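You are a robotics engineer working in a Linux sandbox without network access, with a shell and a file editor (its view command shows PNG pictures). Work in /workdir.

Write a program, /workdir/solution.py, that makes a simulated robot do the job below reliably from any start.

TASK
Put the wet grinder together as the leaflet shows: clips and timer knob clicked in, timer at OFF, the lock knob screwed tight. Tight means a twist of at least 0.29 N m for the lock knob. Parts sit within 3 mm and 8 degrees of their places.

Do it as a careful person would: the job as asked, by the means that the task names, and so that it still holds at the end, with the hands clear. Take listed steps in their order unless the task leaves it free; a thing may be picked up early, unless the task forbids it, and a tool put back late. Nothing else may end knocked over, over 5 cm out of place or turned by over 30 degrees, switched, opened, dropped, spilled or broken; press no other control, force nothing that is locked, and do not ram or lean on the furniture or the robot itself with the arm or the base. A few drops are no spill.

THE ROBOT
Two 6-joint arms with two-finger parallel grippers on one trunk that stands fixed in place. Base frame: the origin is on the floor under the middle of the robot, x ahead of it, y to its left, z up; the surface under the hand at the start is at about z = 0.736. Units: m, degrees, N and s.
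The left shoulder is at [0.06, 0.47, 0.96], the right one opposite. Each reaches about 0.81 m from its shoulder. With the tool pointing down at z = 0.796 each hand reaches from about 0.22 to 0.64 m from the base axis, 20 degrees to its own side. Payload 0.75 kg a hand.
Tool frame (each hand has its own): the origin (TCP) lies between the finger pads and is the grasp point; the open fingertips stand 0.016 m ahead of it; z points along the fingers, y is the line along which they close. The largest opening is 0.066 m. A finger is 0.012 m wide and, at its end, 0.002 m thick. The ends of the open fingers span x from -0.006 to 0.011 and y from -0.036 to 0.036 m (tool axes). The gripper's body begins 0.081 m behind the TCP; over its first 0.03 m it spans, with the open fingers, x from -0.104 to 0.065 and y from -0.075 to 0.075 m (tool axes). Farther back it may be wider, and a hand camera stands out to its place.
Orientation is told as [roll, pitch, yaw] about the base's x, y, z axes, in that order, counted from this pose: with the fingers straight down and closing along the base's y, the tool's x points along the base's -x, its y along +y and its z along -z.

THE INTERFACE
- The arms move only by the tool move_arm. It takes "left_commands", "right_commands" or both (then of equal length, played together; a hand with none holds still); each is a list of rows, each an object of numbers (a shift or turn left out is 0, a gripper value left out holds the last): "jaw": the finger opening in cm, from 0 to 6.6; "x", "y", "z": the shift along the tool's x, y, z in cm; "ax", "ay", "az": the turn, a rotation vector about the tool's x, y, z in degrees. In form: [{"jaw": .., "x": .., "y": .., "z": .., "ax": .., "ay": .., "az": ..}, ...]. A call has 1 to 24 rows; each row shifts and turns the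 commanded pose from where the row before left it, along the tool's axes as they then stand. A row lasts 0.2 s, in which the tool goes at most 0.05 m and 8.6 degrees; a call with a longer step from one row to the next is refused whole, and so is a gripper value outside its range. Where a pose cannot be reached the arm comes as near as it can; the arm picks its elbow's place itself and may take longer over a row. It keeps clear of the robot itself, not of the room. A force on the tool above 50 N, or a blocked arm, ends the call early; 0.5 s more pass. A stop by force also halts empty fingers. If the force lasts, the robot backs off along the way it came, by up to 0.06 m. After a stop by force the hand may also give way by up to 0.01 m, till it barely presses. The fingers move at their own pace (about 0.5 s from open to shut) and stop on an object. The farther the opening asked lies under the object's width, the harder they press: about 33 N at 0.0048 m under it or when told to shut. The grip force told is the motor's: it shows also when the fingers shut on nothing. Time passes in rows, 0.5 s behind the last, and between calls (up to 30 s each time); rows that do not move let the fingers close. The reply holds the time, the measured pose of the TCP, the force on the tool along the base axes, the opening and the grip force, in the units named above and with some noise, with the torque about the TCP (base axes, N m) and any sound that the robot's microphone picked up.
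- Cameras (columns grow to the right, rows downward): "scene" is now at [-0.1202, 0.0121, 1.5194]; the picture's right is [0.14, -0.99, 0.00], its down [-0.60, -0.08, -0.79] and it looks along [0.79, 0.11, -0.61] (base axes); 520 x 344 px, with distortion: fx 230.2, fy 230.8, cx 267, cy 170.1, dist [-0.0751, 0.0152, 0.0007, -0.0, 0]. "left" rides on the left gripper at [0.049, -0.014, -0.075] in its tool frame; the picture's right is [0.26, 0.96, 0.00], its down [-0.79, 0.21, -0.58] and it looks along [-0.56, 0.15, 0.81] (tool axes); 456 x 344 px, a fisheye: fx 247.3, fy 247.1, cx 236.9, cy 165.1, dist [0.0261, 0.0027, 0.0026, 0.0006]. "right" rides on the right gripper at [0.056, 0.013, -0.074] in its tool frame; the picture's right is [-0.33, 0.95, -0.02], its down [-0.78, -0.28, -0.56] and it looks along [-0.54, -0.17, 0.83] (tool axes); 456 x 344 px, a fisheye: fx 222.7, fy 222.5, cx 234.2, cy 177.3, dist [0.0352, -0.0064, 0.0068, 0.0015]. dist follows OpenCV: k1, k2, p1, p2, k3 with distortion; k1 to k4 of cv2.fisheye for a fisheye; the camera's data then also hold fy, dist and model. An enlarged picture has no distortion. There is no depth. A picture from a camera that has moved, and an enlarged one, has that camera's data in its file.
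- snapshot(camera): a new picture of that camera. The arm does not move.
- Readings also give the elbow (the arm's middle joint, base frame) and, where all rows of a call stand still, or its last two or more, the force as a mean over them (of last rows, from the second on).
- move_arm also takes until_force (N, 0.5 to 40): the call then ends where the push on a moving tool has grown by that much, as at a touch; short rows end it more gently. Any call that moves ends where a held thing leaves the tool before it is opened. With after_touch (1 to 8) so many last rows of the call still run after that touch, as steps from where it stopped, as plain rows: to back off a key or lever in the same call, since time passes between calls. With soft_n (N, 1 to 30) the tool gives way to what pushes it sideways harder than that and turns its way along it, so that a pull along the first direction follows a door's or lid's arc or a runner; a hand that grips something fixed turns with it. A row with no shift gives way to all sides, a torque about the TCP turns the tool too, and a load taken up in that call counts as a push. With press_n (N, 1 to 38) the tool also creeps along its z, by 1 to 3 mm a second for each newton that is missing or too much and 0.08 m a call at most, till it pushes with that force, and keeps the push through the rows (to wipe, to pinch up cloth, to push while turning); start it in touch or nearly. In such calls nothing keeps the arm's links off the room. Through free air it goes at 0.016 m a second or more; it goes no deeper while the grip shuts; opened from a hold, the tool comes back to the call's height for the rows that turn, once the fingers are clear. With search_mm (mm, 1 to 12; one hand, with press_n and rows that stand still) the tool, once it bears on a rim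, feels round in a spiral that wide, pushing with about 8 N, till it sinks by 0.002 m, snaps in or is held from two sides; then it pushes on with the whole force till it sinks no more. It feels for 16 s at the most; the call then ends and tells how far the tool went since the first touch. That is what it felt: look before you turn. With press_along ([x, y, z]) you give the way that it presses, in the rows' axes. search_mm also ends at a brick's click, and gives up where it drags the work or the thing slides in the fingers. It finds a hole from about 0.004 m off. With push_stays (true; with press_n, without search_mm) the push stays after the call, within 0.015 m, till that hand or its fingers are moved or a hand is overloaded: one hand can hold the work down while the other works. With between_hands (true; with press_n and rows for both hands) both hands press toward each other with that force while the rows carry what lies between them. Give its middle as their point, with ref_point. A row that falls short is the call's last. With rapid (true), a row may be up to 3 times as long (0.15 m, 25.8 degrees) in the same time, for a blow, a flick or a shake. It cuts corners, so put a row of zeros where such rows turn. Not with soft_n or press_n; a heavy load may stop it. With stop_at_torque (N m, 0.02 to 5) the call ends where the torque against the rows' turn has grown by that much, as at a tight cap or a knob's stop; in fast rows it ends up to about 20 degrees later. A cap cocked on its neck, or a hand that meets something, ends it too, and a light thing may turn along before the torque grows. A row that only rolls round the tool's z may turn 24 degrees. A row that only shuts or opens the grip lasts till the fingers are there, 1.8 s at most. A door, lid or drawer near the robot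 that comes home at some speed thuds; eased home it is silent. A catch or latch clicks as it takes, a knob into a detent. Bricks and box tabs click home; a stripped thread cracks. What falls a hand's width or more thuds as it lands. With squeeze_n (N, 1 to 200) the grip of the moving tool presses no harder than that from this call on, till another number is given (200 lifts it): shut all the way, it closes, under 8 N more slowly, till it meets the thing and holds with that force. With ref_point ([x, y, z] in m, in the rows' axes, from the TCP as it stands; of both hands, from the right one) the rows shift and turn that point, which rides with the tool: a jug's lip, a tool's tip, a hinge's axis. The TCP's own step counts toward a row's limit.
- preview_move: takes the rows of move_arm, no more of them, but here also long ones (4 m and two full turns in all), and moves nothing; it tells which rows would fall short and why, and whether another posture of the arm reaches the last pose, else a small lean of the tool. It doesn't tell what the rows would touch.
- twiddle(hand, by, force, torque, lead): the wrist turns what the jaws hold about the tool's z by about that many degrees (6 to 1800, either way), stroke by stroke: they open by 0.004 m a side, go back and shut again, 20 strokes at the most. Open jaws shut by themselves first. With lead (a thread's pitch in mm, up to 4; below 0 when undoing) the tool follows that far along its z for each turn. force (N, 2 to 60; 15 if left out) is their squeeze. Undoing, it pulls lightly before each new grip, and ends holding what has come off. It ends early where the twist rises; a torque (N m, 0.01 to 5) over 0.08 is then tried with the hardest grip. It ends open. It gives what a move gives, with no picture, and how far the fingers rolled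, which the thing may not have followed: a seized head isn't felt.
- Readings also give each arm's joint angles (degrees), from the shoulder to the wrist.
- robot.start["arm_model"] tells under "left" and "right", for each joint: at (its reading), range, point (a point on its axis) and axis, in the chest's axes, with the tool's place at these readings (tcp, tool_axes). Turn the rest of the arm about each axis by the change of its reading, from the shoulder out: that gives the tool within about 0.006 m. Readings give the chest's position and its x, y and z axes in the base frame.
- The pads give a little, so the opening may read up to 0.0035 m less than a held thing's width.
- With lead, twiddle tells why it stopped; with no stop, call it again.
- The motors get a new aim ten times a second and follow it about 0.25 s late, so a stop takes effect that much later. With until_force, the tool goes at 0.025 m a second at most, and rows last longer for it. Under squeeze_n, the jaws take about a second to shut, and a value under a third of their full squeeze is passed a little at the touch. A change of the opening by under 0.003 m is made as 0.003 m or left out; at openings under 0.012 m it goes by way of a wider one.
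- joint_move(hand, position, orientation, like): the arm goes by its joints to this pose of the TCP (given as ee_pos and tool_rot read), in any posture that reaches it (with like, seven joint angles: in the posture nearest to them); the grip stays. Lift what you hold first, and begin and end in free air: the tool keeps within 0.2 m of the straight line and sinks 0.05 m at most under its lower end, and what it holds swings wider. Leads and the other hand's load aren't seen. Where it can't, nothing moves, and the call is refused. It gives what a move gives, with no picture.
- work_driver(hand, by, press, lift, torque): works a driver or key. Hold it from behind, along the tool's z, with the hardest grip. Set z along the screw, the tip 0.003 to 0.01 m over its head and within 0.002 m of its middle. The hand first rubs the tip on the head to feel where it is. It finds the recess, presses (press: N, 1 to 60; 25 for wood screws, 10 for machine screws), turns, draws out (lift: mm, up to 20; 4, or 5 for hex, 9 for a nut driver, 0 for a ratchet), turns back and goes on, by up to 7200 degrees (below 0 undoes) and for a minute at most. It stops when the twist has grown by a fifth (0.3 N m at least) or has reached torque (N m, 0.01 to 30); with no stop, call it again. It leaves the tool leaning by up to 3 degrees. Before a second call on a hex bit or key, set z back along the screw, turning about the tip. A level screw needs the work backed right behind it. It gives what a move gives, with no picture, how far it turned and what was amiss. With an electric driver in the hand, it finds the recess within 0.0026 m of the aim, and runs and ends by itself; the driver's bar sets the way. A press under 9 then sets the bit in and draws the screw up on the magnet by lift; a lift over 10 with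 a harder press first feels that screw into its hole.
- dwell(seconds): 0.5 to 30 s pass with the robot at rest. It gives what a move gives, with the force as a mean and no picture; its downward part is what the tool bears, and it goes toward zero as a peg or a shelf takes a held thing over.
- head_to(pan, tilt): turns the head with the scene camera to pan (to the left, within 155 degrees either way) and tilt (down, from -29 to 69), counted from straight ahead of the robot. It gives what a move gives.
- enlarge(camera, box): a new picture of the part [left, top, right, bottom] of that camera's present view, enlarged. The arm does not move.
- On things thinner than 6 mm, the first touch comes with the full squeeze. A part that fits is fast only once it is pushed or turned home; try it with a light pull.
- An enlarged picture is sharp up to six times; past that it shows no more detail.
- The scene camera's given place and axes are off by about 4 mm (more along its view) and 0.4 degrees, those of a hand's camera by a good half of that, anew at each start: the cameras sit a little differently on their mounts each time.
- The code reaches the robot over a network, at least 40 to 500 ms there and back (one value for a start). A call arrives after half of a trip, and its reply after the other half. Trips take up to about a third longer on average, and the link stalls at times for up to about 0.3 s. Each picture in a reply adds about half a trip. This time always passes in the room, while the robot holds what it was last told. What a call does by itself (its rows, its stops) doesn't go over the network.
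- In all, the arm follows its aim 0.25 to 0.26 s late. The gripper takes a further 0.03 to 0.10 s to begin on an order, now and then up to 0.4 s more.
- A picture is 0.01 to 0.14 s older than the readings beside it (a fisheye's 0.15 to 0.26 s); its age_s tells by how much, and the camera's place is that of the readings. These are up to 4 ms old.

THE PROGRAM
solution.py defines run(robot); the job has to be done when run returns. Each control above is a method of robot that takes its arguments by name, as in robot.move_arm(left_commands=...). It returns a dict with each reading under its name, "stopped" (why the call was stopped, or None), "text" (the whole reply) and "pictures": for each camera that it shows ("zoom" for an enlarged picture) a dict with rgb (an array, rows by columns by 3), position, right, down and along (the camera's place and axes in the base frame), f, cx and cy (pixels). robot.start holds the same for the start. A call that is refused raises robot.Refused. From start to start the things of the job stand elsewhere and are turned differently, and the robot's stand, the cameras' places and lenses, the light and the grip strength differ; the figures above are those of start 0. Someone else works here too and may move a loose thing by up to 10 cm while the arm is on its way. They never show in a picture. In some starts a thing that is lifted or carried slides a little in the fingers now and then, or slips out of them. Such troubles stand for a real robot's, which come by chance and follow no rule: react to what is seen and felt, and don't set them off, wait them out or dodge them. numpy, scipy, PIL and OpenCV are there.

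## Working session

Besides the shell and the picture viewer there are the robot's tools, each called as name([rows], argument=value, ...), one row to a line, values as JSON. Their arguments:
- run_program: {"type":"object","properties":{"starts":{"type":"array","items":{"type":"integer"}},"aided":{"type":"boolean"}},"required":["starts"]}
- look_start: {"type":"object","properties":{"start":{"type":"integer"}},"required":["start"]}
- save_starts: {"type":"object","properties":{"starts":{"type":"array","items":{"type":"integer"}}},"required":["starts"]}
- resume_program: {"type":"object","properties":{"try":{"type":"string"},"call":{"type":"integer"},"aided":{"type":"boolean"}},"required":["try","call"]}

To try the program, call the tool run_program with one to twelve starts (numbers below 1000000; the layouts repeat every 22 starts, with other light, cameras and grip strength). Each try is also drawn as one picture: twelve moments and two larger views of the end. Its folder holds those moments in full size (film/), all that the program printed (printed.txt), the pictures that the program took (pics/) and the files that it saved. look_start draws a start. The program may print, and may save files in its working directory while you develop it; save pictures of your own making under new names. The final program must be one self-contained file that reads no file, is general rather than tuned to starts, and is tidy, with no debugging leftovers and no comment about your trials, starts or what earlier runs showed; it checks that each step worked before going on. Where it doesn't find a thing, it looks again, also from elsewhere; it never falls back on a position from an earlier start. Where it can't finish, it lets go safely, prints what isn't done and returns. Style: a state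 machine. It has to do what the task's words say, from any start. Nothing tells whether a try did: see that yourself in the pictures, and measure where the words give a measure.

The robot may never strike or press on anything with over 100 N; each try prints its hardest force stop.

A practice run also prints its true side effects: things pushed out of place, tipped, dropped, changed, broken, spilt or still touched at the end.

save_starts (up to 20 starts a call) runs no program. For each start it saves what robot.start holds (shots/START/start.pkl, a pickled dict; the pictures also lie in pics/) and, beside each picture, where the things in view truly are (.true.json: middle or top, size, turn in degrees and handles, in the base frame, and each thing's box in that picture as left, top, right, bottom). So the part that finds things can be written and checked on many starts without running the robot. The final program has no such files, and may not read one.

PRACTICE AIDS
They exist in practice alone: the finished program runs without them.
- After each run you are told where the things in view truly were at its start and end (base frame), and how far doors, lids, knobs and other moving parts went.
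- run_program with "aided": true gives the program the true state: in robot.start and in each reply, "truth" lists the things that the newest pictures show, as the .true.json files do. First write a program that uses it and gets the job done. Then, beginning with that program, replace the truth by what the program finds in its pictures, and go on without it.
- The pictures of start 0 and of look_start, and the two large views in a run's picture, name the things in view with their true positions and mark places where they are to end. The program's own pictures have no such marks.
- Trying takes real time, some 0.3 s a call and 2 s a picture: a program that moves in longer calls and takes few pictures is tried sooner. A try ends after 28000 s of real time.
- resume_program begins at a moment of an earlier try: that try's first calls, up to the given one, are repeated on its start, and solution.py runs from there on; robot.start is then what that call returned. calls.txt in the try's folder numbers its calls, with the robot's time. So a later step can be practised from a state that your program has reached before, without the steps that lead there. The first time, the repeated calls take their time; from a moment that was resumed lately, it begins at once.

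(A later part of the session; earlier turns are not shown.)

```bash
cd /workdir && ls && ls runs | tail -20 && wc -l src/*.py && cat src/70_job.py
```

```text
dev
pics
runs
shots
solution.py
src
start0
tools
074_start106
074_start107
074_start84
074_start85
074_start86
074_start98
075_start86
076_start108
076_start109
076_start110
076_start111
076_start112
076_start113
077_start114
077_start115
077_start116
077_start117
077_start118
077_start119
077_start120
   286 src/10_geometry.py
   199 src/20_models.py
   387 src/30_vision.py
   308 src/40_arm.py
   414 src/50_scene.py
   457 src/60_planner.py
   698 src/70_job.py
  2749 total


# ---------------------------------------------------------------- the job

PATIENCE = 10  # setbacks allowed for one part
TIGHT = 0.29  # N m: the twist that the lock knob needs
FULL_SQUEEZE = 200


def note(*words):
    pass


class Job:
    """A state machine: each state is a method that does one step, checks it and returns the next state."""

    def __init__(self, robot):
        self.robot = robot
        self.belief = Belief()
        self.arms = [Arm(robot, side, self.belief) for side in ("left", "right")]
        self.scene = Scene(robot, self.belief, self.arms)
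        self.planner = Planner(self.scene)
        self.todo = self.scene.parts[1:]
        self.stage = self.survey  # the state from which the work is taken up again after a setback
        self.arm = self.plan = None
        self.bearing = None  # the pose of the hand that was chosen for setting the held part down
        self.spin = 0.0  # the turn that the cradle or the lock knob is to get
        self.setbacks = self.rounds = self.presses = self.catches = self.pulls = self.retries = 0

    @property
    def part(self):
        return self.todo[0]

    def run(self, state=None):
        state = state or self.survey
        while state and self.setbacks < PATIENCE + 7:
            try:
                state = self.step(state)
            except (Trouble, self.robot.Refused) as trouble:
                print(trouble)
                self.setbacks += 1
                state = self.recover if self.setbacks < PATIENCE + 4 else self.give_up
        print("Not put on: " + ", ".join(part.name for part in self.todo) if self.todo else "The grinder is put together.")

    def step(self, state):
        return state()

    # moves and looks that several states use

    @staticmethod
    def home(arm):
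        return tool_pose((0.25, arm.sign * 0.44, 1.08), 0, 0)

    def nearer(self, point):
        return self.arms[int(point[1] < self.scene.base.at[1])]

    def use(self, arm):
        """Only one arm is over the table at a time."""
        if self.arm not in (None, arm):
            self.travel(self.home(self.arm), lift=HOVER)
            self.arm.jump(self.arm.joints(self.home(self.arm)))
        self.arm = arm

    def travel(self, goal, jaw=None, lift=0.0):
        way = self.planner.route(self.arm, goal, self.arm.width if jaw is None else jaw, lift)
        self.arm.follow(np.vstack([way, way[-1:]]), jaw=jaw, jaw_row=len(way) // 2)

    def rise(self, by=HOVER, **how):
        self.arm.slide(self.arm.above(self.arm.hand.world, by), **how)

    def look(self, *lead, view=None):
        """Looks from the working hand; tells whether the first of the given parts is where it was expected."""
        amiss = self.scene.look(self.arm, lead, view)
        return not any((self.scene.base if part.done else part) in amiss for part in lead[:1])

    def peer(self, target, distance, turn=0, tilt=5, spin=0):
        """Turns the working hand's camera on a place; tells whether the arm could."""
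        arm, camera = self.arm, self.arm.camera.T
        R = tool_pose(target, heading_of(target - arm.root[:3, 3]) + turn * DEG, tilt * DEG)[:3, :3] @ rot_z(spin * DEG)
        goal = arm.leaned(pose(target - R @ (camera[:3, 3] + distance * camera[:3, 2]), R), 35 * DEG)
        free = leeway(arm.joints(goal)) > 0 and crowding(arm, goal, WIDEST, self.scene.obstacles()) == 0
        if free:
            self.travel(goal, jaw=WIDEST)
        return free

    def miss(self, goal):
        """Where the fingertips are against where a pose would have them."""
        return apply(self.arm.hand.world, FINGERTIP) - apply(goal, FINGERTIP)

    def settle(self, goal, tolerance=1.3 * MM, tries=3):
        for _ in range(tries):
            aim = self.arm.spared(goal)
            turn = np.linalg.norm(difference(aim, self.arm.hand.world)[3:])
            if np.linalg.norm(self.miss(aim) * [1, 1, 0.5]) < tolerance and turn < DEG:
                return
            self.correct(aim)

    def correct(self, goal):
        self.travel(goal) if self.arm.load > LIGHT or self.arm.q[2] < 44 * DEG else self.arm.slide(goal)

    def jolt(self):
        """After a touch, the base may have slid, and the cradle turned if the hand is near it."""
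        self.belief.loosen(self.scene.base, spread((1, 1, 0), (0, 0, 0.4)))
        if self.scene.cradle.done and np.linalg.norm((self.arm.hand.at - self.scene.base.at) * FLAT) < 0.095:
            self.belief.loosen(self.scene.cradle, spread((0.3, 0.3, 0), (0.3, 0.3, 5)))

    def close_on(self, plan, squeeze=FULL_SQUEEZE, gap=PICK_GAP):
        """Comes down on a part from above, after a last look, and shuts the fingers on it."""
        self.use(plan.arm)
        arm, part = plan.arm, plan.part
        clear = apply(part.world, part.cloud())[:, 2].max() + 12 * MM - apply(plan.hand, FINGERTIP)[2]
        for height in sorted({max(clear, HOVER), np.clip(clear, HOVER, 50 * MM)}, reverse=True):
            self.travel(plan.over(height), jaw=plan.width + gap)
            if not self.scene.inspect(arm, part):
                part.lose()
                raise Trouble(f"the {part.name} is not where it was")
            if (np.abs(difference(part.world @ plan.grip, plan.hand)) > spread(30, (8, 8, 25))).any():
                raise Trouble(f"the {part.name} lies another way")
        self.settle(plan.over(HOVER), 4 * MM, 1)
        arm.slide(plan.over(0.5 * MM))
        self.grasp(plan, squeeze)

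    def grasp(self, plan, squeeze):
        arm, part, goal = plan.arm, plan.part, plan.over(0)
        threaded = part.name == "lock knob" and part.seated()
        tolerance = (2.5 if threaded else 1.5) * MM
        self.settle(goal, tolerance, 2)
        note("at grip", self.miss(goal) / MM)
        if np.linalg.norm(self.miss(goal)) < 3 * tolerance:
            arm.set_jaw(0, squeeze_n=squeeze)
            note("width", arm.width / MM, plan.width / MM)
            if -5 * MM < arm.width - plan.width < (1.5 + 0.3 * self.setbacks) * MM:
                return
            part.lose()
        raise Trouble(f"the fingers did not get hold of the {part.name}")

    def check_held(self):
        if abs(self.arm.width - self.plan.width) > 6 * MM:
            self.arm.held, self.stage = None, self.choose
            self.part.lose()
            raise Trouble(f"the {self.part.name} has slipped out of the fingers")

    def look_at_held(self):
        """Sees where the grinder stands and how the part lies in the fingers; tells whether that could be made out."""
        arm, part, scene = self.arm, self.part, self.scene
        self.check_held()
        eye, lead = scene.eyes[arm], (part, part.seat.parent)
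        view = eye.whole()
        self.belief.loosen(arm.grip, spread((1.2, 0.2, 1.2), (1, 1 if part.name == "clip" else 4, 1)))
        amiss = scene.look(arm, lead, view)
        if part in amiss:
            self.belief.loosen(arm.grip, spread((5, 0.3, 5), (4, 15, 4)))
        if scene.base in amiss:
            scene.check_base()
        if part in amiss or scene.base in amiss:
            amiss = scene.look(arm, lead, view)
        if part.name == "clip" and part not in amiss:
            self.belief.loosen(arm.grip, spread((0.5, 0.1, 0.5), (0.3, 2, 0.3)))
            self.look(part, view=eye.close_up(part.middle, 0.035))
        if part is scene.drum and part not in amiss:
            scene.watch(arm)
        return part not in amiss

    def destination(self):
        """Where the held part is to go, a little aside after a failed try."""
        tries = self.setbacks + self.catches
        return shifted(self.part.goal, 0.9 * MM * rot_z(2.4 * tries)[0] * (tries > 1))

    def placing(self, where):
        """The hand's pose, with the least turn from the chosen one, that brings the held part to a pose."""
        poses = where @ self.part.sized(self.part.kind.alike) @ self.arm.hand.seen_from(self.part)
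        return self.arm.leaned(poses[np.argmax((poses[:, :3, :3] * self.bearing[:3, :3]).sum((1, 2)))], 33 * DEG)

    def let_go(self, place):
        """Leaves the held part at a place and looks whether it stays there."""
        arm, part = self.arm, self.part
        play, proud = (1.5, part.kind.proud) if place is part.seat else (20, 0)
        offset = np.clip(part.offset(place), -spread((play, play, 0), (0, 0, 180)), spread((play, play, proud), (0, 0, 180)))
        doubt = spread((1.5, 0.5, 0.7), 1) if part.name == "clip" and proud else spread((1.5, 1.5, 0.2 + proud / 5), (0.5, 0.5, 2))
        self.belief.put(part, place.parent, nudged(place.T, offset), doubt)
        if part.mass < HEAVY:
            arm.relax()
        arm.held, self.stage = None, self.choose
        arm.follow(arm.q[None], jaw=self.plan.width + RELEASE_GAP, free=False)
        self.jolt()
        for _ in range(2):
            self.rise()
            if self.scene.inspect(arm, part, place.parent):
                return
        part.lose()

    def skittish(self):
        """Whether the held part is light and goes onto the cradle, which turns away if it is touched amiss."""
        return self.part.kind.on == "cradle" and self.arm.load < LIGHT

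    def lower(self, goal, room, step):
        """Lowers the held part to a pose; tells whether it got there.

        Where it catches, a weighty part is wiggled, and a light one is raised and tried a little aside.
        """
        arm, part, aim = self.arm, self.part, goal
        outside = part.offset(part.seat)[2] > part.entry - 3 * MM
        for attempt in range(3 if arm.load > LIGHT else 1 if self.skittish() and outside else 7):
            height = self.miss(goal)[2]
            if attempt and arm.load > LIGHT:
                aim = shifted(aim, -0.6 * np.clip(self.miss(goal) * FLAT, -3 * MM, 3 * MM))
                touching, radius = shifted(aim, (height - MM) * UP), 1.2 * MM * attempt
                arm.push(np.array([arm.joints(arm.swayed(touching, radius * way)) for way in Round.spokes(1, 0.8)]), -UP)
            elif attempt:
                aim = shifted(goal, 1.5 * MM * rot_z(2.4 * attempt)[0])
                arm.push(arm.line(shifted(aim, (height + 5 * MM) * UP), 3 * MM), 0)
            arm.push(arm.line(shifted(aim, -2 * MM * UP), step), -2 * UP)
            note("insert", attempt, self.miss(goal) / MM, arm.force)
            if self.miss(goal)[2] < room:
                return True
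        return False

    def snug(self, goal):
        """Draws a clip in its slot toward its stone, since farther out it would topple into the drum."""
        arm, inward = self.arm, -self.part.seat.world[:3, 0]
        for force in (1, 3, 5):
            if not arm.snapped and self.miss(goal) @ inward < 0.6 * MM:
                arm.push(arm.line(shifted(goal, (1.3 * inward - UP) * MM), MM), force * inward - 1.5 * UP)
                note("snug", force, self.miss(goal) @ inward / MM, self.miss(goal) / MM, arm.force)

    def skew(self):
        """How far the cradle is turned from where the leaflet shows it."""
        return self.scene.cradle.offset(self.scene.cradle.seat)[5]

    def swing(self, start, angle):
        """Postures that take the hand from a pose round the shaft."""
        hub = self.scene.base.point(SHAFT_TIP * MM * UP)
        shares = eased(int(abs(angle) / (7 * DEG)) + 3)
        return np.array([self.arm.joints(about(hub, rot_z(share * angle)) @ start) for share in shares])

    def touch(self, goal):
        """Brings the shut fingertips down onto what they meet in a pose."""
        over = self.arm.above(goal, 10 * MM)
        self.travel(over, jaw=0)
        self.settle(over)
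        self.arm.push(self.arm.line(shifted(goal, -5 * MM * UP), 5 * MM), -4 * UP)

    def press(self, goal, most=46):
        """Presses down harder and harder till something snaps.

        The hand works against its own sliding, and urges a clip toward its stone so that it does not topple.
        """
        arm, before, slid = self.arm, 4, np.zeros(3)
        inward, touched = -self.part.seat.world[:3, 0] * (self.part.name == "clip"), self.miss(goal)
        for force in (force for force in (14, 21, 27, 32, 37, 42, 46) if force <= most):
            q = arm.joints(shifted(goal, self.miss(goal)[2] * UP))
            q[1:3] = arm.q[1:3]
            urge = 0.07 * force * inward - np.clip(1.5 * slid / MM, -5, 5)
            arm.push(np.array([q, q]), np.outer([(before + force) / 2, force], -UP) + urge)
            before, slid = force, (self.miss(goal) - touched) * FLAT
            note("press", force, self.miss(goal) / MM, arm.force, slid / MM, float(slid @ inward / MM))
            strained = arm.aim is None or np.linalg.norm(arm.force) > 44 and not self.scene.helper
            if arm.snapped or strained or slid @ inward < -3 * MM or np.linalg.norm(self.miss(goal)) > 9 * MM:
                break
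        self.part.fast = arm.snapped
        arm.relax()

    def dismiss_helper(self):
        helper = self.scene.helper
        if helper:
            self.use(helper)
            self.scene.helper = None
            helper.relax()
            self.rise(jaw=0.04, jaw_row=2, free=False)
            self.jolt()
            self.look(self.scene.cradle)

    # states: getting ready

    def survey(self):
        for arm in self.arms:
            self.scene.calibrate_camera(arm)
            arm.jump(arm.joints(self.home(arm)))
        self.scene.survey()
        self.planner.uneven = [stone.at for stone in self.scene.named("stone")]
        return self.calibrate

    def calibrate(self):
        """Learns how each hand truly stands against its readings from looks at the things on the table."""
        scene, self.stage = self.scene, self.calibrate
        for arm in self.arms:
            self.use(arm)
            near = np.mean([p.at for p in scene.known(scene.base) if arm.sign * p.at[1] > 0] or [scene.sides[arm]], axis=0)
            top = scene.base.point(BASE_TOP * MM * UP) if scene.base.found else scene.sides[arm] * [1, 0, 1.1]
            for view in ((near, 0.33, 0, -10), (near, 0.3, 50, 20, 70), (near, 0.3, -50, 20, -70), (top, 0.32, 0, 10)):
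                if self.peer(*view):
                    self.look()
        return self.pull_base if scene.base.found else self.finish

    def pull_base(self):
        """Draws the base by its shaft toward the table's edge, where the hands can reach down into the drum."""
        base, self.stage = self.scene.base, self.pull_base
        shift = self.planner.base_shift(0.012 * (self.pulls > 0)) if self.pulls < 6 else None
< truncated lines 337-426 >
...  raise Trouble(f"the {part.name} is not to be seen")
        return self.choose

    def examine(self):
        """Takes closer looks at a part that seems to lie where no hand can take it well."""
        part = self.part
        self.use(self.nearer(part.at))
        seen = [self.scene.inspect(self.arm, part) for turn in (-40, 40) if self.peer(part.at, 0.22, turn, 15)]
        if self.setbacks % 2 or not all(seen):
            part.lose()
        raise Trouble(f"no good hold brings the {part.name} to its place")

    def turn_cradle(self):
        """Turns the cradle by its hub."""
        cradle = self.scene.cradle
        plan = self.planner.stroke(cradle, self.spin, self.arm)
        note("stroke", plan.arm.side, self.spin / DEG, plan.spin / DEG, 180 - tilt_of(plan.hand) / DEG)
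        self.close_on(plan)
        arm = self.arm
        before = arm.hand.world
        arm.push(self.swing(plan.over(0), plan.spin + np.sign(plan.spin) * DEG), 0)
        cradle.T = cradle.T @ pose(R=rot_z(yaw_of(arm.hand.world @ inverse(before))))
        arm.set_jaw(plan.width + PICK_GAP)
        self.rise()
        self.jolt()
        self.look(cradle)
        note("turned", self.skew() / DEG)
        return self.choose

    def pick(self):
        plan, part = self.plan, self.part
        self.planner.failed.append(plan)
        self.close_on(plan)
        self.planner.failed.remove(plan)
        arm = self.arm
        planned = part.seen_from(arm.hand) @ plan.grip
        slid = pose((apply(planned, FINGERTIP) - FINGERTIP) * [1, 0, 1], rot_y(difference(planned, np.eye(4))[4]))
        self.belief.put(arm.grip, arm.hand, pose(FINGERTIP), spread((1, 0.4, 1), 1.5))
        self.belief.put(part, arm.grip, slid @ pose(-FINGERTIP) @ inverse(plan.grip), spread(0, 0))
        arm.held, arm.spent, arm.snapped = part, part.name == "stone", False
        too_far = part.name == "cover" and not part.handled and arm.q[1] > FAR_OUT + 5 * DEG
        part.handled, part.fast, part.lost_at_seat, part.last_seen = True, False, False, []
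        plan.hand, self.presses, self.retries, self.stage = arm.hand.world, 0, 0, self.carry
        if too_far:
            return self.draw_near
        self.rise(free=arm.load < LIGHT)
        self.check_held()
        return self.carry

    def draw_near(self):
        """Draws a part that is too far out for the shoulder to lift it nearer, where it is taken anew."""
        table = self.scene.table
        self.arm.trace(self.planner.skimming(self.arm), free=False)
        self.let_go(Frame(self.part.seen_from(table), table))
        return self.choose

    def carry(self):
        arm, part = self.arm, self.part
        if self.plan.stopover is not None:
            return self.set_aside
        self.bearing = self.planner.placing(arm, part.seat.world, part.entry + 7 * MM)
        if self.bearing is None:
            return self.put_back
        if arm.spent and arm.joints(self.bearing)[1] < arm.q[1] - 3 * DEG:
            arm.spent = False
            return self.carry
        if part.name == "lock knob":
            _, self.bearing, self.spin = self.planner.arc(arm, self.bearing, part.seat.at, -np.pi)
        goal = arm.above(self.bearing, self.planner.rise(part))
        goal = arm.leaning(arm.tip(goal), 1.5 * DEG * arm.load) @ goal
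        self.travel(arm.spared(goal) if arm.spent else goal)
        return self.align

    def set_aside(self):
        """Lays the part down where it can be taken in a better hold or by the other hand."""
        arm, scene, where = self.arm, self.scene, self.plan.stopover
        self.bearing = self.planner.placing(arm, where, HOVER)
        if self.bearing is None:
            return self.put_back
        self.travel(arm.above(self.bearing, 20 * MM))
        self.look_at_held()
        arm.push(arm.line(shifted(self.placing(where), -1.5 * MM * UP), 6 * MM), -UP)
        support = scene.base if where[2, 3] > scene.base.at[2] + 0.06 else scene.table
        mistaken = self.stage == self.put_back and self.rounds > 2
        self.let_go(Frame(inverse(support.world) @ where, support))
        if mistaken and self.part.found:
            self.part.lose()
        return self.choose

    def align(self):
        """Brings the held part exactly over its seat."""
        arm, part, self.stage = self.arm, self.part, self.align
        self.belief.loosen(self.scene.base, spread((0.3, 0.3, 0.1), (0, 0, 0.2)))
        if part.shape.reach > 0.12:
            self.scene.check_base()
        for _ in range(4):
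            if not self.look_at_held() or self.planner.placing(arm, part.seat.world, 0) is None:
                return self.put_back
            if self.planner.placing(arm, part.seat.world, 0, self.bearing) is None:
                self.stage = self.carry
                raise Trouble(f"the {part.name} has turned in the fingers")
            goal = arm.above(self.placing(self.destination()), part.entry + 7 * MM)
            twist = difference(goal, arm.hand.world)
            note("align", twist / spread(1, 1), difference(self.arm.grip.T, pose(FINGERTIP)) / spread(1, 1))
            if (np.abs(twist) < spread((4, 4, 12), 4.5)).all():
                break
            self.correct(arm.spared(goal))
        self.settle(goal, (1 + 0.5 * arm.load) * MM)
        return self.start_thread if part.name == "lock knob" else self.insert

    def insert(self):
        """Lowers the part into its seat. One that is well on its way and nearly there may slide the rest by itself."""
        arm, part = self.arm, self.part
        goal, long = self.placing(self.destination()), part.entry > 40 * MM
        short = stop_short(arm, goal, arm.width + RELEASE_GAP, self.scene.obstacles(part), part.kind.slack)[1]
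        bites = [bite * MM for bite in ((26, 50) if long else (11,)) if part.entry > 1.8 * bite * MM]
        begun = all(self.lower(arm.above(goal, part.entry - bite), min(0.4 * bite, 14 * MM), 4 * MM) for bite in bites)
        down = begun and self.lower(shifted(goal, short * UP), 4 * MM, (5 + 4 * long) * MM)
        if not (down or begun and self.miss(goal)[2] < min(part.entry - 14 * MM, 0.05 + arm.load)):
            arm.push(arm.line(arm.spared(arm.above(goal, part.entry + 7 * MM)), 6 * MM), 0)
            self.catches += self.skittish()
            if self.catches % 3:
                self.jolt()
                return self.align
            raise Trouble(f"the {part.name} does not go into its place")
        if part.name == "timer knob":
            self.press(goal)
        elif part.name == "clip":
            self.snug(goal)
        return self.release

    def start_thread(self):
        """Sets the lock knob on the shaft and gives it a first turn, in which it finds the thread."""
        arm, part = self.arm, self.part
        goal = shifted(self.placing(self.destination()), (part.entry - 3 * MM) * UP)
        arm.push(arm.line(goal, 4 * MM), -4 * UP)
        arm.push(self.swing(goal, self.spin), -3 * UP)
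        self.jolt()
        self.look_at_held()
        note("thread", part.offset(part.seat) / spread(1, 1))
        if part.offset(part.seat)[2] > part.entry - 2.2 * MM:
            self.rise(15 * MM)
            raise Trouble("the lock knob does not find the thread")
        return self.release

    def release(self):
        part = self.part
        if self.skittish() and not self.arm.snapped:
            self.jolt()
            if self.look_at_held() and np.linalg.norm(part.offset(part.seat)[:2]) > 6 * MM:
                self.rise(part.entry + 7 * MM, free=False)
                raise Trouble(f"the cradle has turned away from the {part.name}")
        self.let_go(part.seat)
        part.fast = self.arm.snapped
        note("seated", part.name, part.found, part.offset(part.seat) / spread(1, 1))
        return self.choose

    def click(self):
        """Presses a clip or the timer knob home with the shut fingertips."""
        part = self.part
        if part.fast:
            return self.tick_off
        unsteady = part.name == "clip" and not self.scene.helper
        if unsteady and self.presses:
            return self.steady_cradle
        plan = self.planner.pressing(part, self.arm)
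        if plan.spin:
            self.spin = plan.spin
            return self.turn_cradle
        self.use(plan.arm)
        self.arm.snapped, self.presses = False, self.presses + 1
        if self.scene.helper:
            self.travel(plan.over(HOVER), jaw=0.04)
            self.belief.loosen(part, spread((0.5, 0.5, 3), 1))
            self.look(part, part.seat.parent)
        self.touch(plan.over(0))
        self.press(plan.over(-3 * MM), 32 if unsteady else 46)
        self.rise(jaw=0.04, jaw_row=2, free=False)
        self.jolt()
        self.belief.loosen(part, spread(1, 1))
        if not (self.look(part, part.seat.parent) or part.fast):
            part.lose()
        note("clicked", part.fast, part.found, part.offset(part.seat) / spread(1, 1))
        self.dismiss_helper()
        return self.tick_off if part.fast and part.name == "clip" else self.choose

    def steady_cradle(self):
        """Under a stiff clip the cradle tips, and the axle takes the push. So the other hand holds the far stone down."""
        scene, clip = self.scene, self.part
        stone = max(scene.named("stone"), key=lambda stone: np.linalg.norm(stone.at - clip.at))
        arm = self.nearer(stone.at) if self.presses == 1 else self.arms[self.presses % 2]
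        self.spin = arm.sign * np.pi / 2 - heading_of(stone.at - scene.base.at)
        if abs(self.spin) > 15 * DEG:
            return self.turn_cradle
        self.use(arm)
        self.travel(arm.above(self.planner.steadying(arm, stone), HOVER), jaw=0)
        self.look(scene.cradle)
        self.touch(self.planner.steadying(arm, stone))
        arm.push(np.array([arm.q] * 3), np.outer([12, 21, 29], -UP))
        self.jolt()
        scene.helper, self.arm = arm, None
        return self.click

    def screw(self):
        """Turns the lock knob, stroke by stroke, till it is down on the washer and the twist has risen.

        The fingers act as a slipping clutch: they squeeze only as hard as that twist needs, which spares the thread.
        The last strokes are short, since slipping fingers creep off the knob.
        """
        part, squeeze = self.part, 18 + 4 * self.setbacks
        plan = self.planner.stroke(part, -150 * DEG, self.arm)
        idle = [0.08 + 0.37 * np.sin(tilt_of(plan.hand))]  # twists that the joints' friction alone shows
        arm, end, twist = plan.arm, plan.turned(plan.spin), 0.0
        for stroke in range(int(12 * 2 * np.pi / abs(plan.spin))):
            angle = max(plan.spin, -DEG * (40 if twist > 0.12 else 75 if part.offset(part.seat)[2] < MM else 360))
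            start = end.turned(-angle)
            if stroke:
                back = yaw_of(start.over(0) @ inverse(arm.hand.world))
                arm.follow(self.swing(start.turned(-back).over(0), back))
            (self.grasp if stroke else self.close_on)(start, squeeze)
            arm.push(self.swing(start.over(0), angle), -3 * UP * (stroke < 2))
            twist = arm.torque[2] - np.median(idle)
            if twist > 0.12:
                squeeze = min(1.3 * squeeze, FULL_SQUEEZE)
            else:
                idle.append(arm.torque[2])
            arm.push(np.array([arm.q] * 3), 0, jaw=plan.width + PICK_GAP, jaw_row=1)
            self.jolt()
            self.belief.loosen(part, spread((0, 0, 1), 0))
            if not self.look(part):
                raise Trouble("the lock knob is not on the shaft")
            note("screw", angle / DEG, twist, np.median(idle), squeeze, part.offset(part.seat)[2] / MM)
            margin = 1.4 if self.setbacks < 3 and squeeze < FULL_SQUEEZE else 1.1
            if twist > margin * TIGHT and part.offset(part.seat)[2] < 1.5 * MM:
                return self.tick_off
        raise Trouble("the lock knob does not get tight")

    def tick_off(self):
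        part = self.todo.pop(0)
        part.done = True
        self.belief.put(part, part.seat.parent, nudged(part.seat.T, part.offset(part.seat) * [1, 1, 0, 0, 0, 1]),
                        spread((0.5, 0.5, 0.3), (0.3, 0.3, 1)))
        self.setbacks = self.rounds = self.presses = self.catches = 0
        if part is self.scene.drum:
            self.scene.named("sleeve")[0].found = False  # easily mistaken, and the drum may have hidden the true one
            return self.look_round
        return self.verify if part is self.scene.parts[-1] else self.choose

    def verify(self):
        """With the hands away, looks whether the loose cover has stayed on."""
        scene, cover = self.scene, self.scene.named("cover")[0]
        self.use(None)
        scene.check_base()
        if scene.in_seat(cover, scene.head):
            return self.finish
        cover.done = False
        cover.lose()
        self.todo.append(cover)
        raise Trouble("the cover has come off")

    # states: after a setback, and at the end

    def recover(self):
        arm = self.arm
        if arm and arm.held:
            self.check_held()
            arm.spent = arm.load > LIGHT
            self.scene.check_base()
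            self.jolt()
            self.retries += 1
            if self.retries in (2, 4) and arm.q[1] > FAR_OUT and self.stage != self.align:
                return self.draw_near
            return self.stage if self.retries < 3 + 2 * arm.load and self.setbacks < PATIENCE else self.put_back
        if arm:
            arm.set_jaw(min(arm.width + RELEASE_GAP, WIDEST))
        self.dismiss_helper()
        self.use(None)
        if self.scene.base.found:
            self.scene.check_base()
        return self.stage

    def put_back(self):
        """Sets the held part down on a free place, or else where it was taken."""
        arm, part, table, self.stage = self.arm, self.part, self.scene.table, self.put_back
        self.planner.failed.append(self.plan)
        self.plan.stopover = self.planner.resting_place(arm)
        if self.plan.stopover is not None:
            return self.set_aside
        self.travel(arm.above(self.plan.hand, 20 * MM))
        arm.push(arm.line(self.plan.hand, 5 * MM), -UP)
        self.let_go(Frame(part.seen_from(table), table))
        return self.choose

    def give_up(self):
        """Lowers what is still held onto whatever is under it and opens the fingers."""
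        arm = self.arm
        if arm and arm.held:
            points, obstacles = apply(arm.held.world, arm.held.cloud()), self.scene.obstacles(arm.held)
            drop = next(z for z in np.arange(0, 1, 2 * MM) if distances(points - z * UP, obstacles, 2 * MM).min() < MM)
            arm.push(arm.line(shifted(arm.hand.world, -drop * UP), 8 * MM), 0)
            arm.held = None
            arm.set_jaw(arm.width + RELEASE_GAP)
        return self.finish

    def finish(self):
        self.dismiss_helper()
        self.use(None)


def run(robot):
    Job(robot).run()
```

```bash
cd /workdir && cat src/50_scene.py
```

```text
# ---------------------------------------------------------------- finding things

CELL = 4 * MM
GRID = np.stack(np.meshgrid(np.arange(0.18, 0.92, CELL), np.arange(-0.64, 0.64, CELL), 0.0, indexing="ij"), -1)[:, :, 0]
CUBE = np.array([(x, y, z) for x in (-1, 1) for y in (-1, 1) for z in (-1, 1)])


class Palette:
    """Sorts colours by their log ratios of red and of blue to green."""
    NAMES = ("wood", "table", "grey", "yellow", "red", "blue", "green")

    def __init__(self):
        self.centres = np.array([(0.23, -0.45), (-0.16, -0.16), (0.03, -0.08), (0.27, -1.15), (0.85, -0.25),
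                                 (-0.42, 0.38), (-0.46, -0.55)])
        self.widths = np.array([(0.07, 0.1), (0.06, 0.08), (0.06, 0.08), (0.1, 0.3), (0.25, 0.3), (0.2, 0.2), (0.15, 0.15)])
        self.wood_light = 165.0

    def classify(self, rgb):
        tone = np.log(rgb + 5)
        hue = tone[..., [0, 2]] - tone[..., 1:2]
        odds = np.exp(-0.5 * (((hue[..., None, :] - self.centres) / self.widths) ** 2).sum(-1)) / self.widths.prod(1)
        return hue, odds / (odds.sum(-1, keepdims=True) + 1e-9)

    def adapt(self, rgb):
        """Takes on the light and the colour cast of a picture of the table."""
        rgb = rgb[rgb.max(-1) > 70]
        for _ in range(3):
            hue, shares = self.classify(rgb)
            for k in range(3):
                self.centres[k] = np.average(hue, axis=0, weights=shares[:, k] + 1e-9)
        self.wood_light = np.average(rgb.max(-1), weights=shares[:, 0] + 1e-9)

    def share(self, colour, rgb):
        shares = self.classify(rgb)[1]
        low, high = {"dark": (-1, 0.55), "grey": (0.2, 1.1), "white": (0.62, 9)}.get(colour, (None, None))
        if low is None:
            return shares[..., self.NAMES.index(colour)]
        light = rgb.max(-1) / self.wood_light
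        return shares[..., 2] * np.clip(0.5 + 4 * np.minimum(light - low, high - light), 0, 1)


class Eye:
    """A camera that takes whole and enlarged pictures."""

    def __init__(self, robot, name, camera):
        self.robot, self.name, self.camera = robot, name, camera
        self.lens = View(robot.start["pictures"][name], camera)
        self.palette = Palette()

    def whole(self):
        return View(self.robot.snapshot(camera=self.name)["pictures"][self.name], self.camera)

    def zoom(self, points):
        uv = self.lens.project(points)
        low = np.clip(uv.min(0), 0, self.lens.size - 30)
        high = np.clip(uv.max(0), low + 30, self.lens.size)
        reply = self.robot.enlarge(camera=self.name, box=np.r_[low, high].tolist())
        return View(reply["pictures"]["zoom"], self.camera)

    def close_up(self, point, radius):
        return self.zoom(point + radius * (CUBE * [1, 1, 0]) @ self.camera.world[:3, :3].T)


class Scene:
    """Where the table, the boards and the parts are."""

    def __init__(self, robot, belief, arms):
        self.robot, self.belief, self.arms = robot, belief, arms
        self.parts = [Part(kind) for kind in catalogue() for _ in range(max(1, len(kind.seats)))]
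        self.base, self.drum, self.cradle = (self.named(name)[0] for name in ("base", "drum", "cradle"))
        self.table = Body(Shape(box(100, 1200, -900, 900, -200, 0, drawn=False)))
        belief.put(self.table, None, pose((0, 0, 0.74)), spread((0, 0, 8), 0))
        self.deck = Body(DECK)
        self.boards = []
        self.helper = None  # the arm that holds the work down while the other works
        self.sides = {arm: self.table.at + (0.57, arm.sign * 0.29, 0) for arm in arms}
        self.front = None  # the table's near edge, as a line that gives x for y
        self.palette = Palette()
        self.head = Eye(robot, "scene", Frame())
        self.eyes = {arm: Eye(robot, arm.side, arm.camera) for arm in arms}

    def named(self, name):
        return [part for part in self.parts if part.name == name]

    def known(self, *without):
        return [part for part in self.parts if part.found and part not in without]

    def screens(self):
        """All that can stand in the way of a look."""
        return self.known() + [body for arm in self.arms for body in arm.fingers]

    def obstacles(self, *without):
        hand = [self.helper.palm, *self.helper.fingers] if self.helper else []
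        return self.known(*without) + self.boards + [self.table, self.deck] + hand

    def in_drum(self, point):
        return self.drum.done and np.linalg.norm((point - self.drum.at) * FLAT) < 0.09

    def supports(self, part):
        """What the part can lie on, from the table up, each with its height."""
        tops = [(self.table, 0)] + [(board, BOARD) for board in self.boards]
        tops += [(body, TOPS[body.name]) for body in self.known(part) if body.name in TOPS]
        return sorted(((body, body.point(top * MM * UP)[2]) for body, top in tops), key=lambda support: support[1])

    def ground(self, points, part=None, brink=3 * MM):
        """The points let down onto what is under them, or onto a board whose edge is nearer than the brink."""
        points = np.array(points, float)
        for body, height in self.supports(part):
            margin = brink if body in self.boards else 3 * MM
            points[body.distance(points * FLAT + (height - 4 * MM) * UP, margin + MM) < margin, 2] = height
        return points

    def grounded(self, part, T, eye):
        """A pose moved along the line of sight onto the highest support that is then under it."""
        middle, bottom = apply(T, part.shape.middle), apply(T, part.cloud())[:, 2].min()
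        for _, height in self.supports(part)[::-1]:
            shift = (middle - eye) * (height - bottom) / (middle - eye)[2]
            if abs(self.ground([middle + shift], part, min(part.shape.half[:2].min(), 0.02))[0, 2] - height) < MM:
                break
        return shifted(T, shift)

    # the table and the boards

    def overview(self):
        return self.head.zoom(GRID[[0, -1]][:, [0, 160, -1]].reshape(-1, 3) + (self.table.at[2] + 0.02) * UP)

    def survey(self):
        self.robot.head_to(pan=0, tilt=47)
        told = camera_pose(self.robot.snapshot(camera="scene")["pictures"]["scene"])
        self.belief.put(self.head.camera, None, told, spread(5, 0.4))
        wide = self.overview()
        self.palette.adapt(sample(wide.rgb, wide.project(self.ground(GRID[30:140, 40:-40]))))
        self.map_table(wide)
        self.search(self.head, wide, self.parts)
        self.map_table(wide)

    def map_table(self, view):
        level = GRID + self.table.at[2] * UP
        rgb = sample(view.rgb, view.project(level))
        green = self.palette.share("table", rgb) > 0.5
        green &= rgb[..., 1] > 0.62 * np.median(rgb[green, 1])
        green = cv2.morphologyEx(green.astype(np.uint8), cv2.MORPH_OPEN, np.ones((2, 7)))
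        self.table_area = cv2.fillConvexPoly(0 * green, cv2.convexHull(cv2.findNonZero(green)), 1) > 0
        y, x = GRID[0, 60:-60, 1], GRID[self.table_area.argmax(0)[60:-60], 0, 0]
        self.front = np.polyfit(y, x, 1)

        wood = self.palette.share("wood", sample(view.rgb, view.project(level + BOARD * MM * UP))) > 0.5
        wood[wood] = view.unhidden(level[wood] + BOARD * MM * UP, [self.base] * self.base.found)
        wood = cv2.morphologyEx((wood & self.table_area).astype(np.uint8), cv2.MORPH_OPEN, np.ones((3, 3)))
        _, patches = cv2.connectedComponents(wood)
        wood &= np.bincount(patches.ravel())[patches] > 24
        self.boards = []
        for side in (-1, 1):
            cells = GRID[(wood > 0) & (side * (GRID[..., 1] - self.corridor(wood)) > 0)]
            if len(cells) > 300:
                corners = cv2.boxPoints(cv2.minAreaRect(np.float32(cells[:, :2] / MM)))
                shape = Shape(Block([(x, y, z) for x, y in corners for z in (-100, BOARD)], drawn=False))
                self.boards.append(Body(shape, parent=self.table))

    @staticmethod
    def corridor(wood):
        """The y that parts the wood into a left and a right board."""
        y, split = GRID[wood > 0, 1], 0.0
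        for _ in range(5):
            if y.min() < split < y.max():
                split = (np.percentile(y[y < split], 90) + np.percentile(y[y > split], 10)) / 2
        return split

    # parts

    def unexplained(self, part, view):
        """The ground's cells, and those in front of which is something unknown and not much larger than the part."""
        ground = self.ground(GRID, part) + 3 * MM * UP
        rgb = sample(view.rgb, view.project(ground))
        strange = self.palette.share("wood", rgb) + self.palette.share("table", rgb) < 0.7
        strange[strange] = view.unhidden(ground[strange], self.screens())
        low = ground[..., 2] < self.table.at[2] + 0.015
        if part.shape.reach < 0.12:
            large = cv2.blur(np.float32(strange & low), (20, 20)) > 0.85
            strange &= cv2.dilate(np.uint8(large), np.ones((23, 23))) == 0
        return ground, strange & self.table_area & (part.handled | low)

    def candidates(self, part, view):
        """Spots of the ground, best first, over which a patch has the part's colour and size."""
        ground, strange = self.unexplained(part, view)
        share = self.palette.share(part.kind.colour, sample(view.rgb, view.project(ground))) * strange
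        width = np.sqrt(part.shape.half[0] * part.shape.half[1]) / CELL
        patch = cv2.GaussianBlur(share, (0, 0), 0.6 * width) - 0.8 * cv2.GaussianBlur(share, (0, 0), 1.5 * width)
        peaks = (patch == cv2.dilate(patch, np.ones((5, 5)))) & (patch > max(0.03, 0.2 * patch.max()))
        spots = ground[peaks][np.argsort(-patch[peaks])[:9 if part.kind.tint < 0.2 else 5]] - 3 * MM * UP
        sight = view.camera.at - spots
        return spots + sight * [1, 1, 0] / sight[:, 2:] * min(part.shape.half.min(), BASE_TOP * MM)

    def guesses(self, part, view, spot):
        """Poses near a spot, best first, in which the part's outline meets edges."""
        pixel, reach, scored = view.pixel_size(spot), part.shape.reach, []
        blur = float(np.clip(round(0.03 * reach / pixel), 1, 5))
        leans = [np.eye(3)] + [turn(angle * DEG) for turn in (rot_x, rot_y) for angle in (-16, 16) if self.in_drum(spot)]
        for rest in [lean @ rest for lean in leans for rest in part.kind.rests]:
            for yaw in np.arange(0, part.kind.period(rest), 6 if reach > 0.08 else 12):
                part.T = part.resting(spot, rot_z(yaw * DEG) @ rest)
                _, uv, normals = view.outline(part, self.known(), 2 * blur + 1)
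                if len(uv) > 10:
                    shift, score = view.best_shift(uv, normals, int((8 * MM + 0.4 * reach) / pixel), blur)
                    moved = view.project(part.middle + np.diag([MM, MM, 0]))
                    by = np.linalg.solve((moved[:2] - moved[2]).T / MM, shift)
                    scored.append((score, shifted(part.T, np.r_[by, 0])))
        best = []
        for score, T in sorted(scored, key=lambda entry: -entry[0]):
            if all(np.linalg.norm(difference(T, other)[3:]) > 40 * DEG for other in best):
                best.append(T)
        return [self.grounded(part, T, view.camera.at) for T in best[:2 + len(leans)]]

    def try_pose(self, part, view, T):
        """Fits the part from a pose on the ground; gives how well edges and colour bear it out."""
        radius = part.shape.half[:2].min() * 0.8 if part.last_seen and part.shape.reach < 0.08 else 6 * MM
        around = self.ground(apply(T, part.shape.middle) + radius * CUBE, part)[:, 2]
        uneven = np.ptp(around) > MM or self.in_drum(T[:3, 3])
        rise = 6 if uneven else 1.5 if part.name == "stone" else 0.4
        tilt = 10 if uneven and part.last_seen else 0.3
        self.belief.put(part, self.table, inverse(self.table.T) @ T, spread((20, 20, rise), (tilt, tilt, 15)))
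        match, = self.belief.fit([(view, part)], self.screens(), (9, 6, 4, 3, 2)[2 * (part.shape.reach < 0.08):])
        fitting = min(self.tinted(part, view) / part.kind.tint, self.apart(part, view) / 0.4)
        hidden = len(view.outline(part)[0]) - match.count
        if part is self.base and not self.stub_shows(view):
            fitting = min(fitting, 0.6)
        refuted = sum(np.linalg.norm(point - part.at) < 6 * MM for point in part.last_seen)
        score = match.score * match.count / (match.count + 4 + 0.3 * hidden) * min(1.0, fitting) * 0.85 ** refuted
        return 0.0 if self.implausible(part) or score > 0.4 and self.bared(part, view) > 0.42 else score

    def implausible(self, part):
        """Whether a part would be inside another, or high over the table though no hand has lifted it."""
        aloft = not part.handled and apply(part.world, part.cloud())[:, 2].min() > self.table.at[2] + 0.05
        return aloft or any(other.distance(part.middle[None], MM)[0] < -2 * MM for other in self.known(part))

    def tinted(self, part, view, *also):
        """The share of the part that shows in its colour."""
        rgb = view.colours(part, self.screens())
        return sum(self.palette.share(colour, rgb).sum() for colour in (part.kind.colour, *also)) / (len(rgb) + 1)

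    def stub_shows(self, view):
        """Whether the base has its dark timer stub where its pose would put it."""
        inner, outer = (np.median(sample(view.rgb, view.project(self.base.point(MM * (STUB + r * Round.spokes(1, 0.3))))))
                        for r in (4.5, 11))
        return inner < 0.7 * outer

    def apart(self, part, view):
        """The share of the ground around a part that shows bare, as it does not around a picture of the part."""
        ring = self.ground(part.middle + (part.shape.reach + 4 * MM) * Round.spokes(1, 0.15), part)
        ring = ring[view.unhidden(ring + MM * UP, self.screens() + [part])]
        rgb = sample(view.rgb, view.project(ring))
        bare = self.palette.share("wood", rgb) + self.palette.share("table", rgb)
        return np.maximum(bare, ring[:, 2] > self.table.at[2] + 0.02).sum() / (len(ring) + 0.1)

    def trial(self, part, view, T):
        """The score and the pose that a fit from a pose would give."""
        memory = self.belief.remember()
        result = self.try_pose(part, view, T), view, part.world
        self.belief.recall(memory)
        return result

    @staticmethod
    def rivals(part, view, T):
        """Turned or shifted poses that are easily mistaken for a given one."""
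        angles = [a for a in (-12, 12, 90, 180, 270) if abs(a) < part.kind.period(np.eye(3))]
        pivots = [apply(T, part.shape.middle), T[:3, 3]][:1 + (np.linalg.norm(part.shape.middle[:2]) > MM)]
        aside = 0.1 * part.shape.reach * unit((T[:3, 3] - view.camera.at) * FLAT)
        return [about(pivot, rot_z(a * DEG)) @ T for pivot in pivots for a in angles] + [shifted(T, s * aside) for s in (-1, 1)]

    def search(self, eye, wide, wanted):
        """Looks for those of the wanted parts that are missing."""
        ground = self.ground(GRID[self.table_area][::3])
        self.palette = eye.palette = Palette()
        self.palette.adapt(sample(wide.rgb, wide.project(ground[wide.shows(wide.project(ground))])))
        views = []
        for part in sorted((p for p in wanted if not p.found), key=lambda p: -p.shape.reach):
            part.found = bool(part.lost_at_seat and self.in_seat(part, eye) or self.on_ground(part, eye, wide, views))

    def on_ground(self, part, eye, wide, views):
        """Whether a missing part shows lying somewhere. The close-ups that this takes are added to the views."""
        best, reach = (0, None, None), part.shape.reach
        for spot in self.candidates(part, wide):
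            middle = spot + part.shape.half[2] * UP
            radius = max(1.15 * reach, reach + 0.02, 0.15 * np.linalg.norm(middle - eye.camera.at))
            view = next((v for v, r in views if r < 1.4 * radius
                         and v.shows(v.project(middle), 1.1 * reach / v.pixel_size(middle))), None)
            if view is None:
                view = eye.close_up(middle, radius)
                views.append((view, radius))
            part.parent, part.scale = None, self.belief.scale
            best = max([best] + [self.trial(part, view, T) for T in self.guesses(part, view, spot)], key=first)
            if best[0] > 0.55:
                break
        before = 0.25
        while best[0] > before + 0.03:
            before, view, T = best
            best = max([best] + [self.trial(part, view, rival) for rival in self.rivals(part, view, T)], key=first)
        score, view, T = best
        if score > 0.44:
            self.try_pose(part, view, self.grounded(part, T, view.camera.at))
            self.read_mark(part, view)
            note("found", part.name, float(score), float(self.bared(part, view)), part.at)
        return score > 0.44

    def in_seat(self, part, eye):
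        """Whether a part shows in its seat."""
        memory, self.palette = self.belief.remember(), eye.palette
        self.belief.put(part, part.seat.parent, part.seat.T, spread((2, 2, 3), 3))
        if eye.lens.shows(eye.lens.project(part.middle)):
            view = eye.close_up(part.middle, part.shape.reach + 0.04)
            match = self.belief.observe(view, [part], self.screens(), []).get(part)
            note("in seat", part.name, match and match.score, self.tinted(part, view), self.bared(part, view))
            if match and match.score > 0.4 and self.tinted(part, view) > part.kind.tint and self.bared(part, view) < 0.34:
                return True
        self.belief.recall(memory)
        return False

    def bared(self, part, view):
        """How clearly the edges show that the part should hide."""
        others, scores = [body for body in self.screens() if body is not part], []
        for body in self.known(part):
            points, uv, normals = view.outline(body, others)
            scores += list(view.agreement(uv, normals)[part.hides(body.point(points), view.camera.at)]) if len(uv) else []
        return sum(scores) / (len(scores) + 30)

    def hiding_places(self, part):
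        """Where the hands should look for a part that the head does not see."""
        top = self.base.point(BASE_TOP * MM * UP)
        places = part.last_seen[-1:] + part.last_seen[:-1][:1]
        for arm, side in self.sides.items():
            places += [top + (x, arm.sign * 0.06, 0) for x in (0.06, -0.06)] + [side + (x, 0, 0) for x in (0.15, -0.1)]
        return self.ground(places)

    def read_mark(self, part, view):
        """Turns the timer knob round if its white mark shows on the other half of its fin."""
        if part.name == "timer knob":
            points = part.point(np.array([(s * x, y, 24.6) for s in (1, -1) for y in (-1.5, 0, 1.5) for x in range(5, 12)]) * MM)
            if view.unhidden(points, self.screens()).all() and unit(part.local(view.camera.at))[2] > 0.4:
                ahead, behind = sample(view.rgb, view.project(points))[:, 1].reshape(2, 3, -1).mean(2).max(1)
                if behind > 1.3 * ahead:
                    part.T = part.T @ pose(R=rot_z(np.pi))

    # looking from a hand

    def calibrate_camera(self, arm):
        """Finds how the camera sits on its hand from where it shows the fingers."""
        view = self.eyes[arm].lens
        start = self.belief.sweep(view, arm.fingers, arm.fingers)
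        self.belief.fit([(view, finger) for finger in arm.fingers], arm.fingers, (6, 4, 3, 2, 1.5), start)

    def look(self, arm, lead=(), view=None):
        """Updates the belief from a picture of a hand's camera; gives the parts that are not where they were expected."""
        view, self.palette = view or self.eyes[arm].whole(), self.eyes[arm].palette
        groups = [[part for part in lead if (part is arm.held) == held] for held in (False, True)]
        bodies = [self.drum] if arm.held is self.drum else self.known()  # glimpses through the drum's bore mislead
        amiss = self.amiss(view, self.belief.observe(view, bodies, self.screens(), groups))
        for part in set(lead) - set(amiss):
            self.read_mark(part, view)
        return amiss

    def watch(self, arm):
        """Sees from the head where a hand has a part that blocks its own camera's view."""
        view = self.head.close_up(arm.held.at - 0.06 * UP, 0.27)
        self.belief.observe(view, [arm.held, self.base], self.screens() + [arm.palm], [[arm.held]])

    def inspect(self, arm, part, *beside):
        """Looks at a part that may have been nudged or lie tilted; tells whether it is there."""
        view, memory, results = self.eyes[arm].whole(), self.belief.remember(), []
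        for handicap, doubt in ((0, spread((1, 1, 0.2), (0.2, 0.2, 2))), (0.15, spread((5, 5, 3), (12, 12, 8)))):
            self.belief.recall(memory)
            self.belief.loosen(part, doubt)
            there = (self.base if part.done else part) not in self.look(arm, [part, *beside], view)
            score = Match(view, part, self.screens(), 1).score - handicap
            results.append((there and (score > 0.35 or not handicap), score, self.belief.remember()))
            if part.done or score > 0.6:
                break
        there, _, memory = max(results, key=lambda result: result[:2])
        self.belief.recall(memory)
        return there

    def amiss(self, view, matches):
        built = {part: match.count * (match.score - SEEN) for part, match in matches.items() if part.done and part.name != "stone"}
        turned = self.cradle in built and matches[self.cradle].count * (matches[self.cradle].score - 0.42) < -25
        amiss = [self.base] * int(sum(built.values()) < -8 or turned)
        colourless = [part for part in self.named("clip") if part in matches and self.tinted(part, view, "wood") < 0.45]
        return amiss + [part for part, match in matches.items() if not part.done and (match.score < SEEN or part in colourless)]

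    def check_base(self):
        """Looks whether the base has moved, and finds it again if it has."""
        view = self.head.close_up(self.base.middle, 0.3)
        built, memory, fits = [part for part in self.parts if part.done], self.belief.remember(), []
        for shift, turn in ((0.5, 0.3), (15, 4), (45, 10)):
            self.belief.recall(memory)
            self.belief.loosen(self.base, spread((shift, shift, 0), (0, 0, turn)))
            matches = self.belief.observe(view, built, self.screens(), [])
            fits.append((sum(match.count * match.score for match in matches.values()) - shift, self.belief.remember()))
            if self.base in matches and matches[self.base].score > 0.7:
                break
        self.belief.recall(max(fits, key=first)[1])
        if self.cradle in matches:
            self.check_cradle(view)

    def check_cradle(self, view):
        """Finds how far the cradle is turned on the shaft."""
        cradle, screens = self.cradle, self.screens() + [arm.palm for arm in self.arms]
        start, fits = cradle.T, [(0.25, cradle.T)]
        for angle in range(-90, 90, 3):
            cradle.T = start @ pose(R=rot_z(angle * DEG))
            _, uv, normals = view.outline(cradle, screens)
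            fits.append((view.agreement(uv, normals, 1).sum() / (len(uv) + 20) + 0.05 * (angle == 0), cradle.T))
        cradle.T = max(fits, key=first)[1]
        self.belief.loosen(cradle, spread(0, (0, 0, 3 * (cradle.T is not start))))
```

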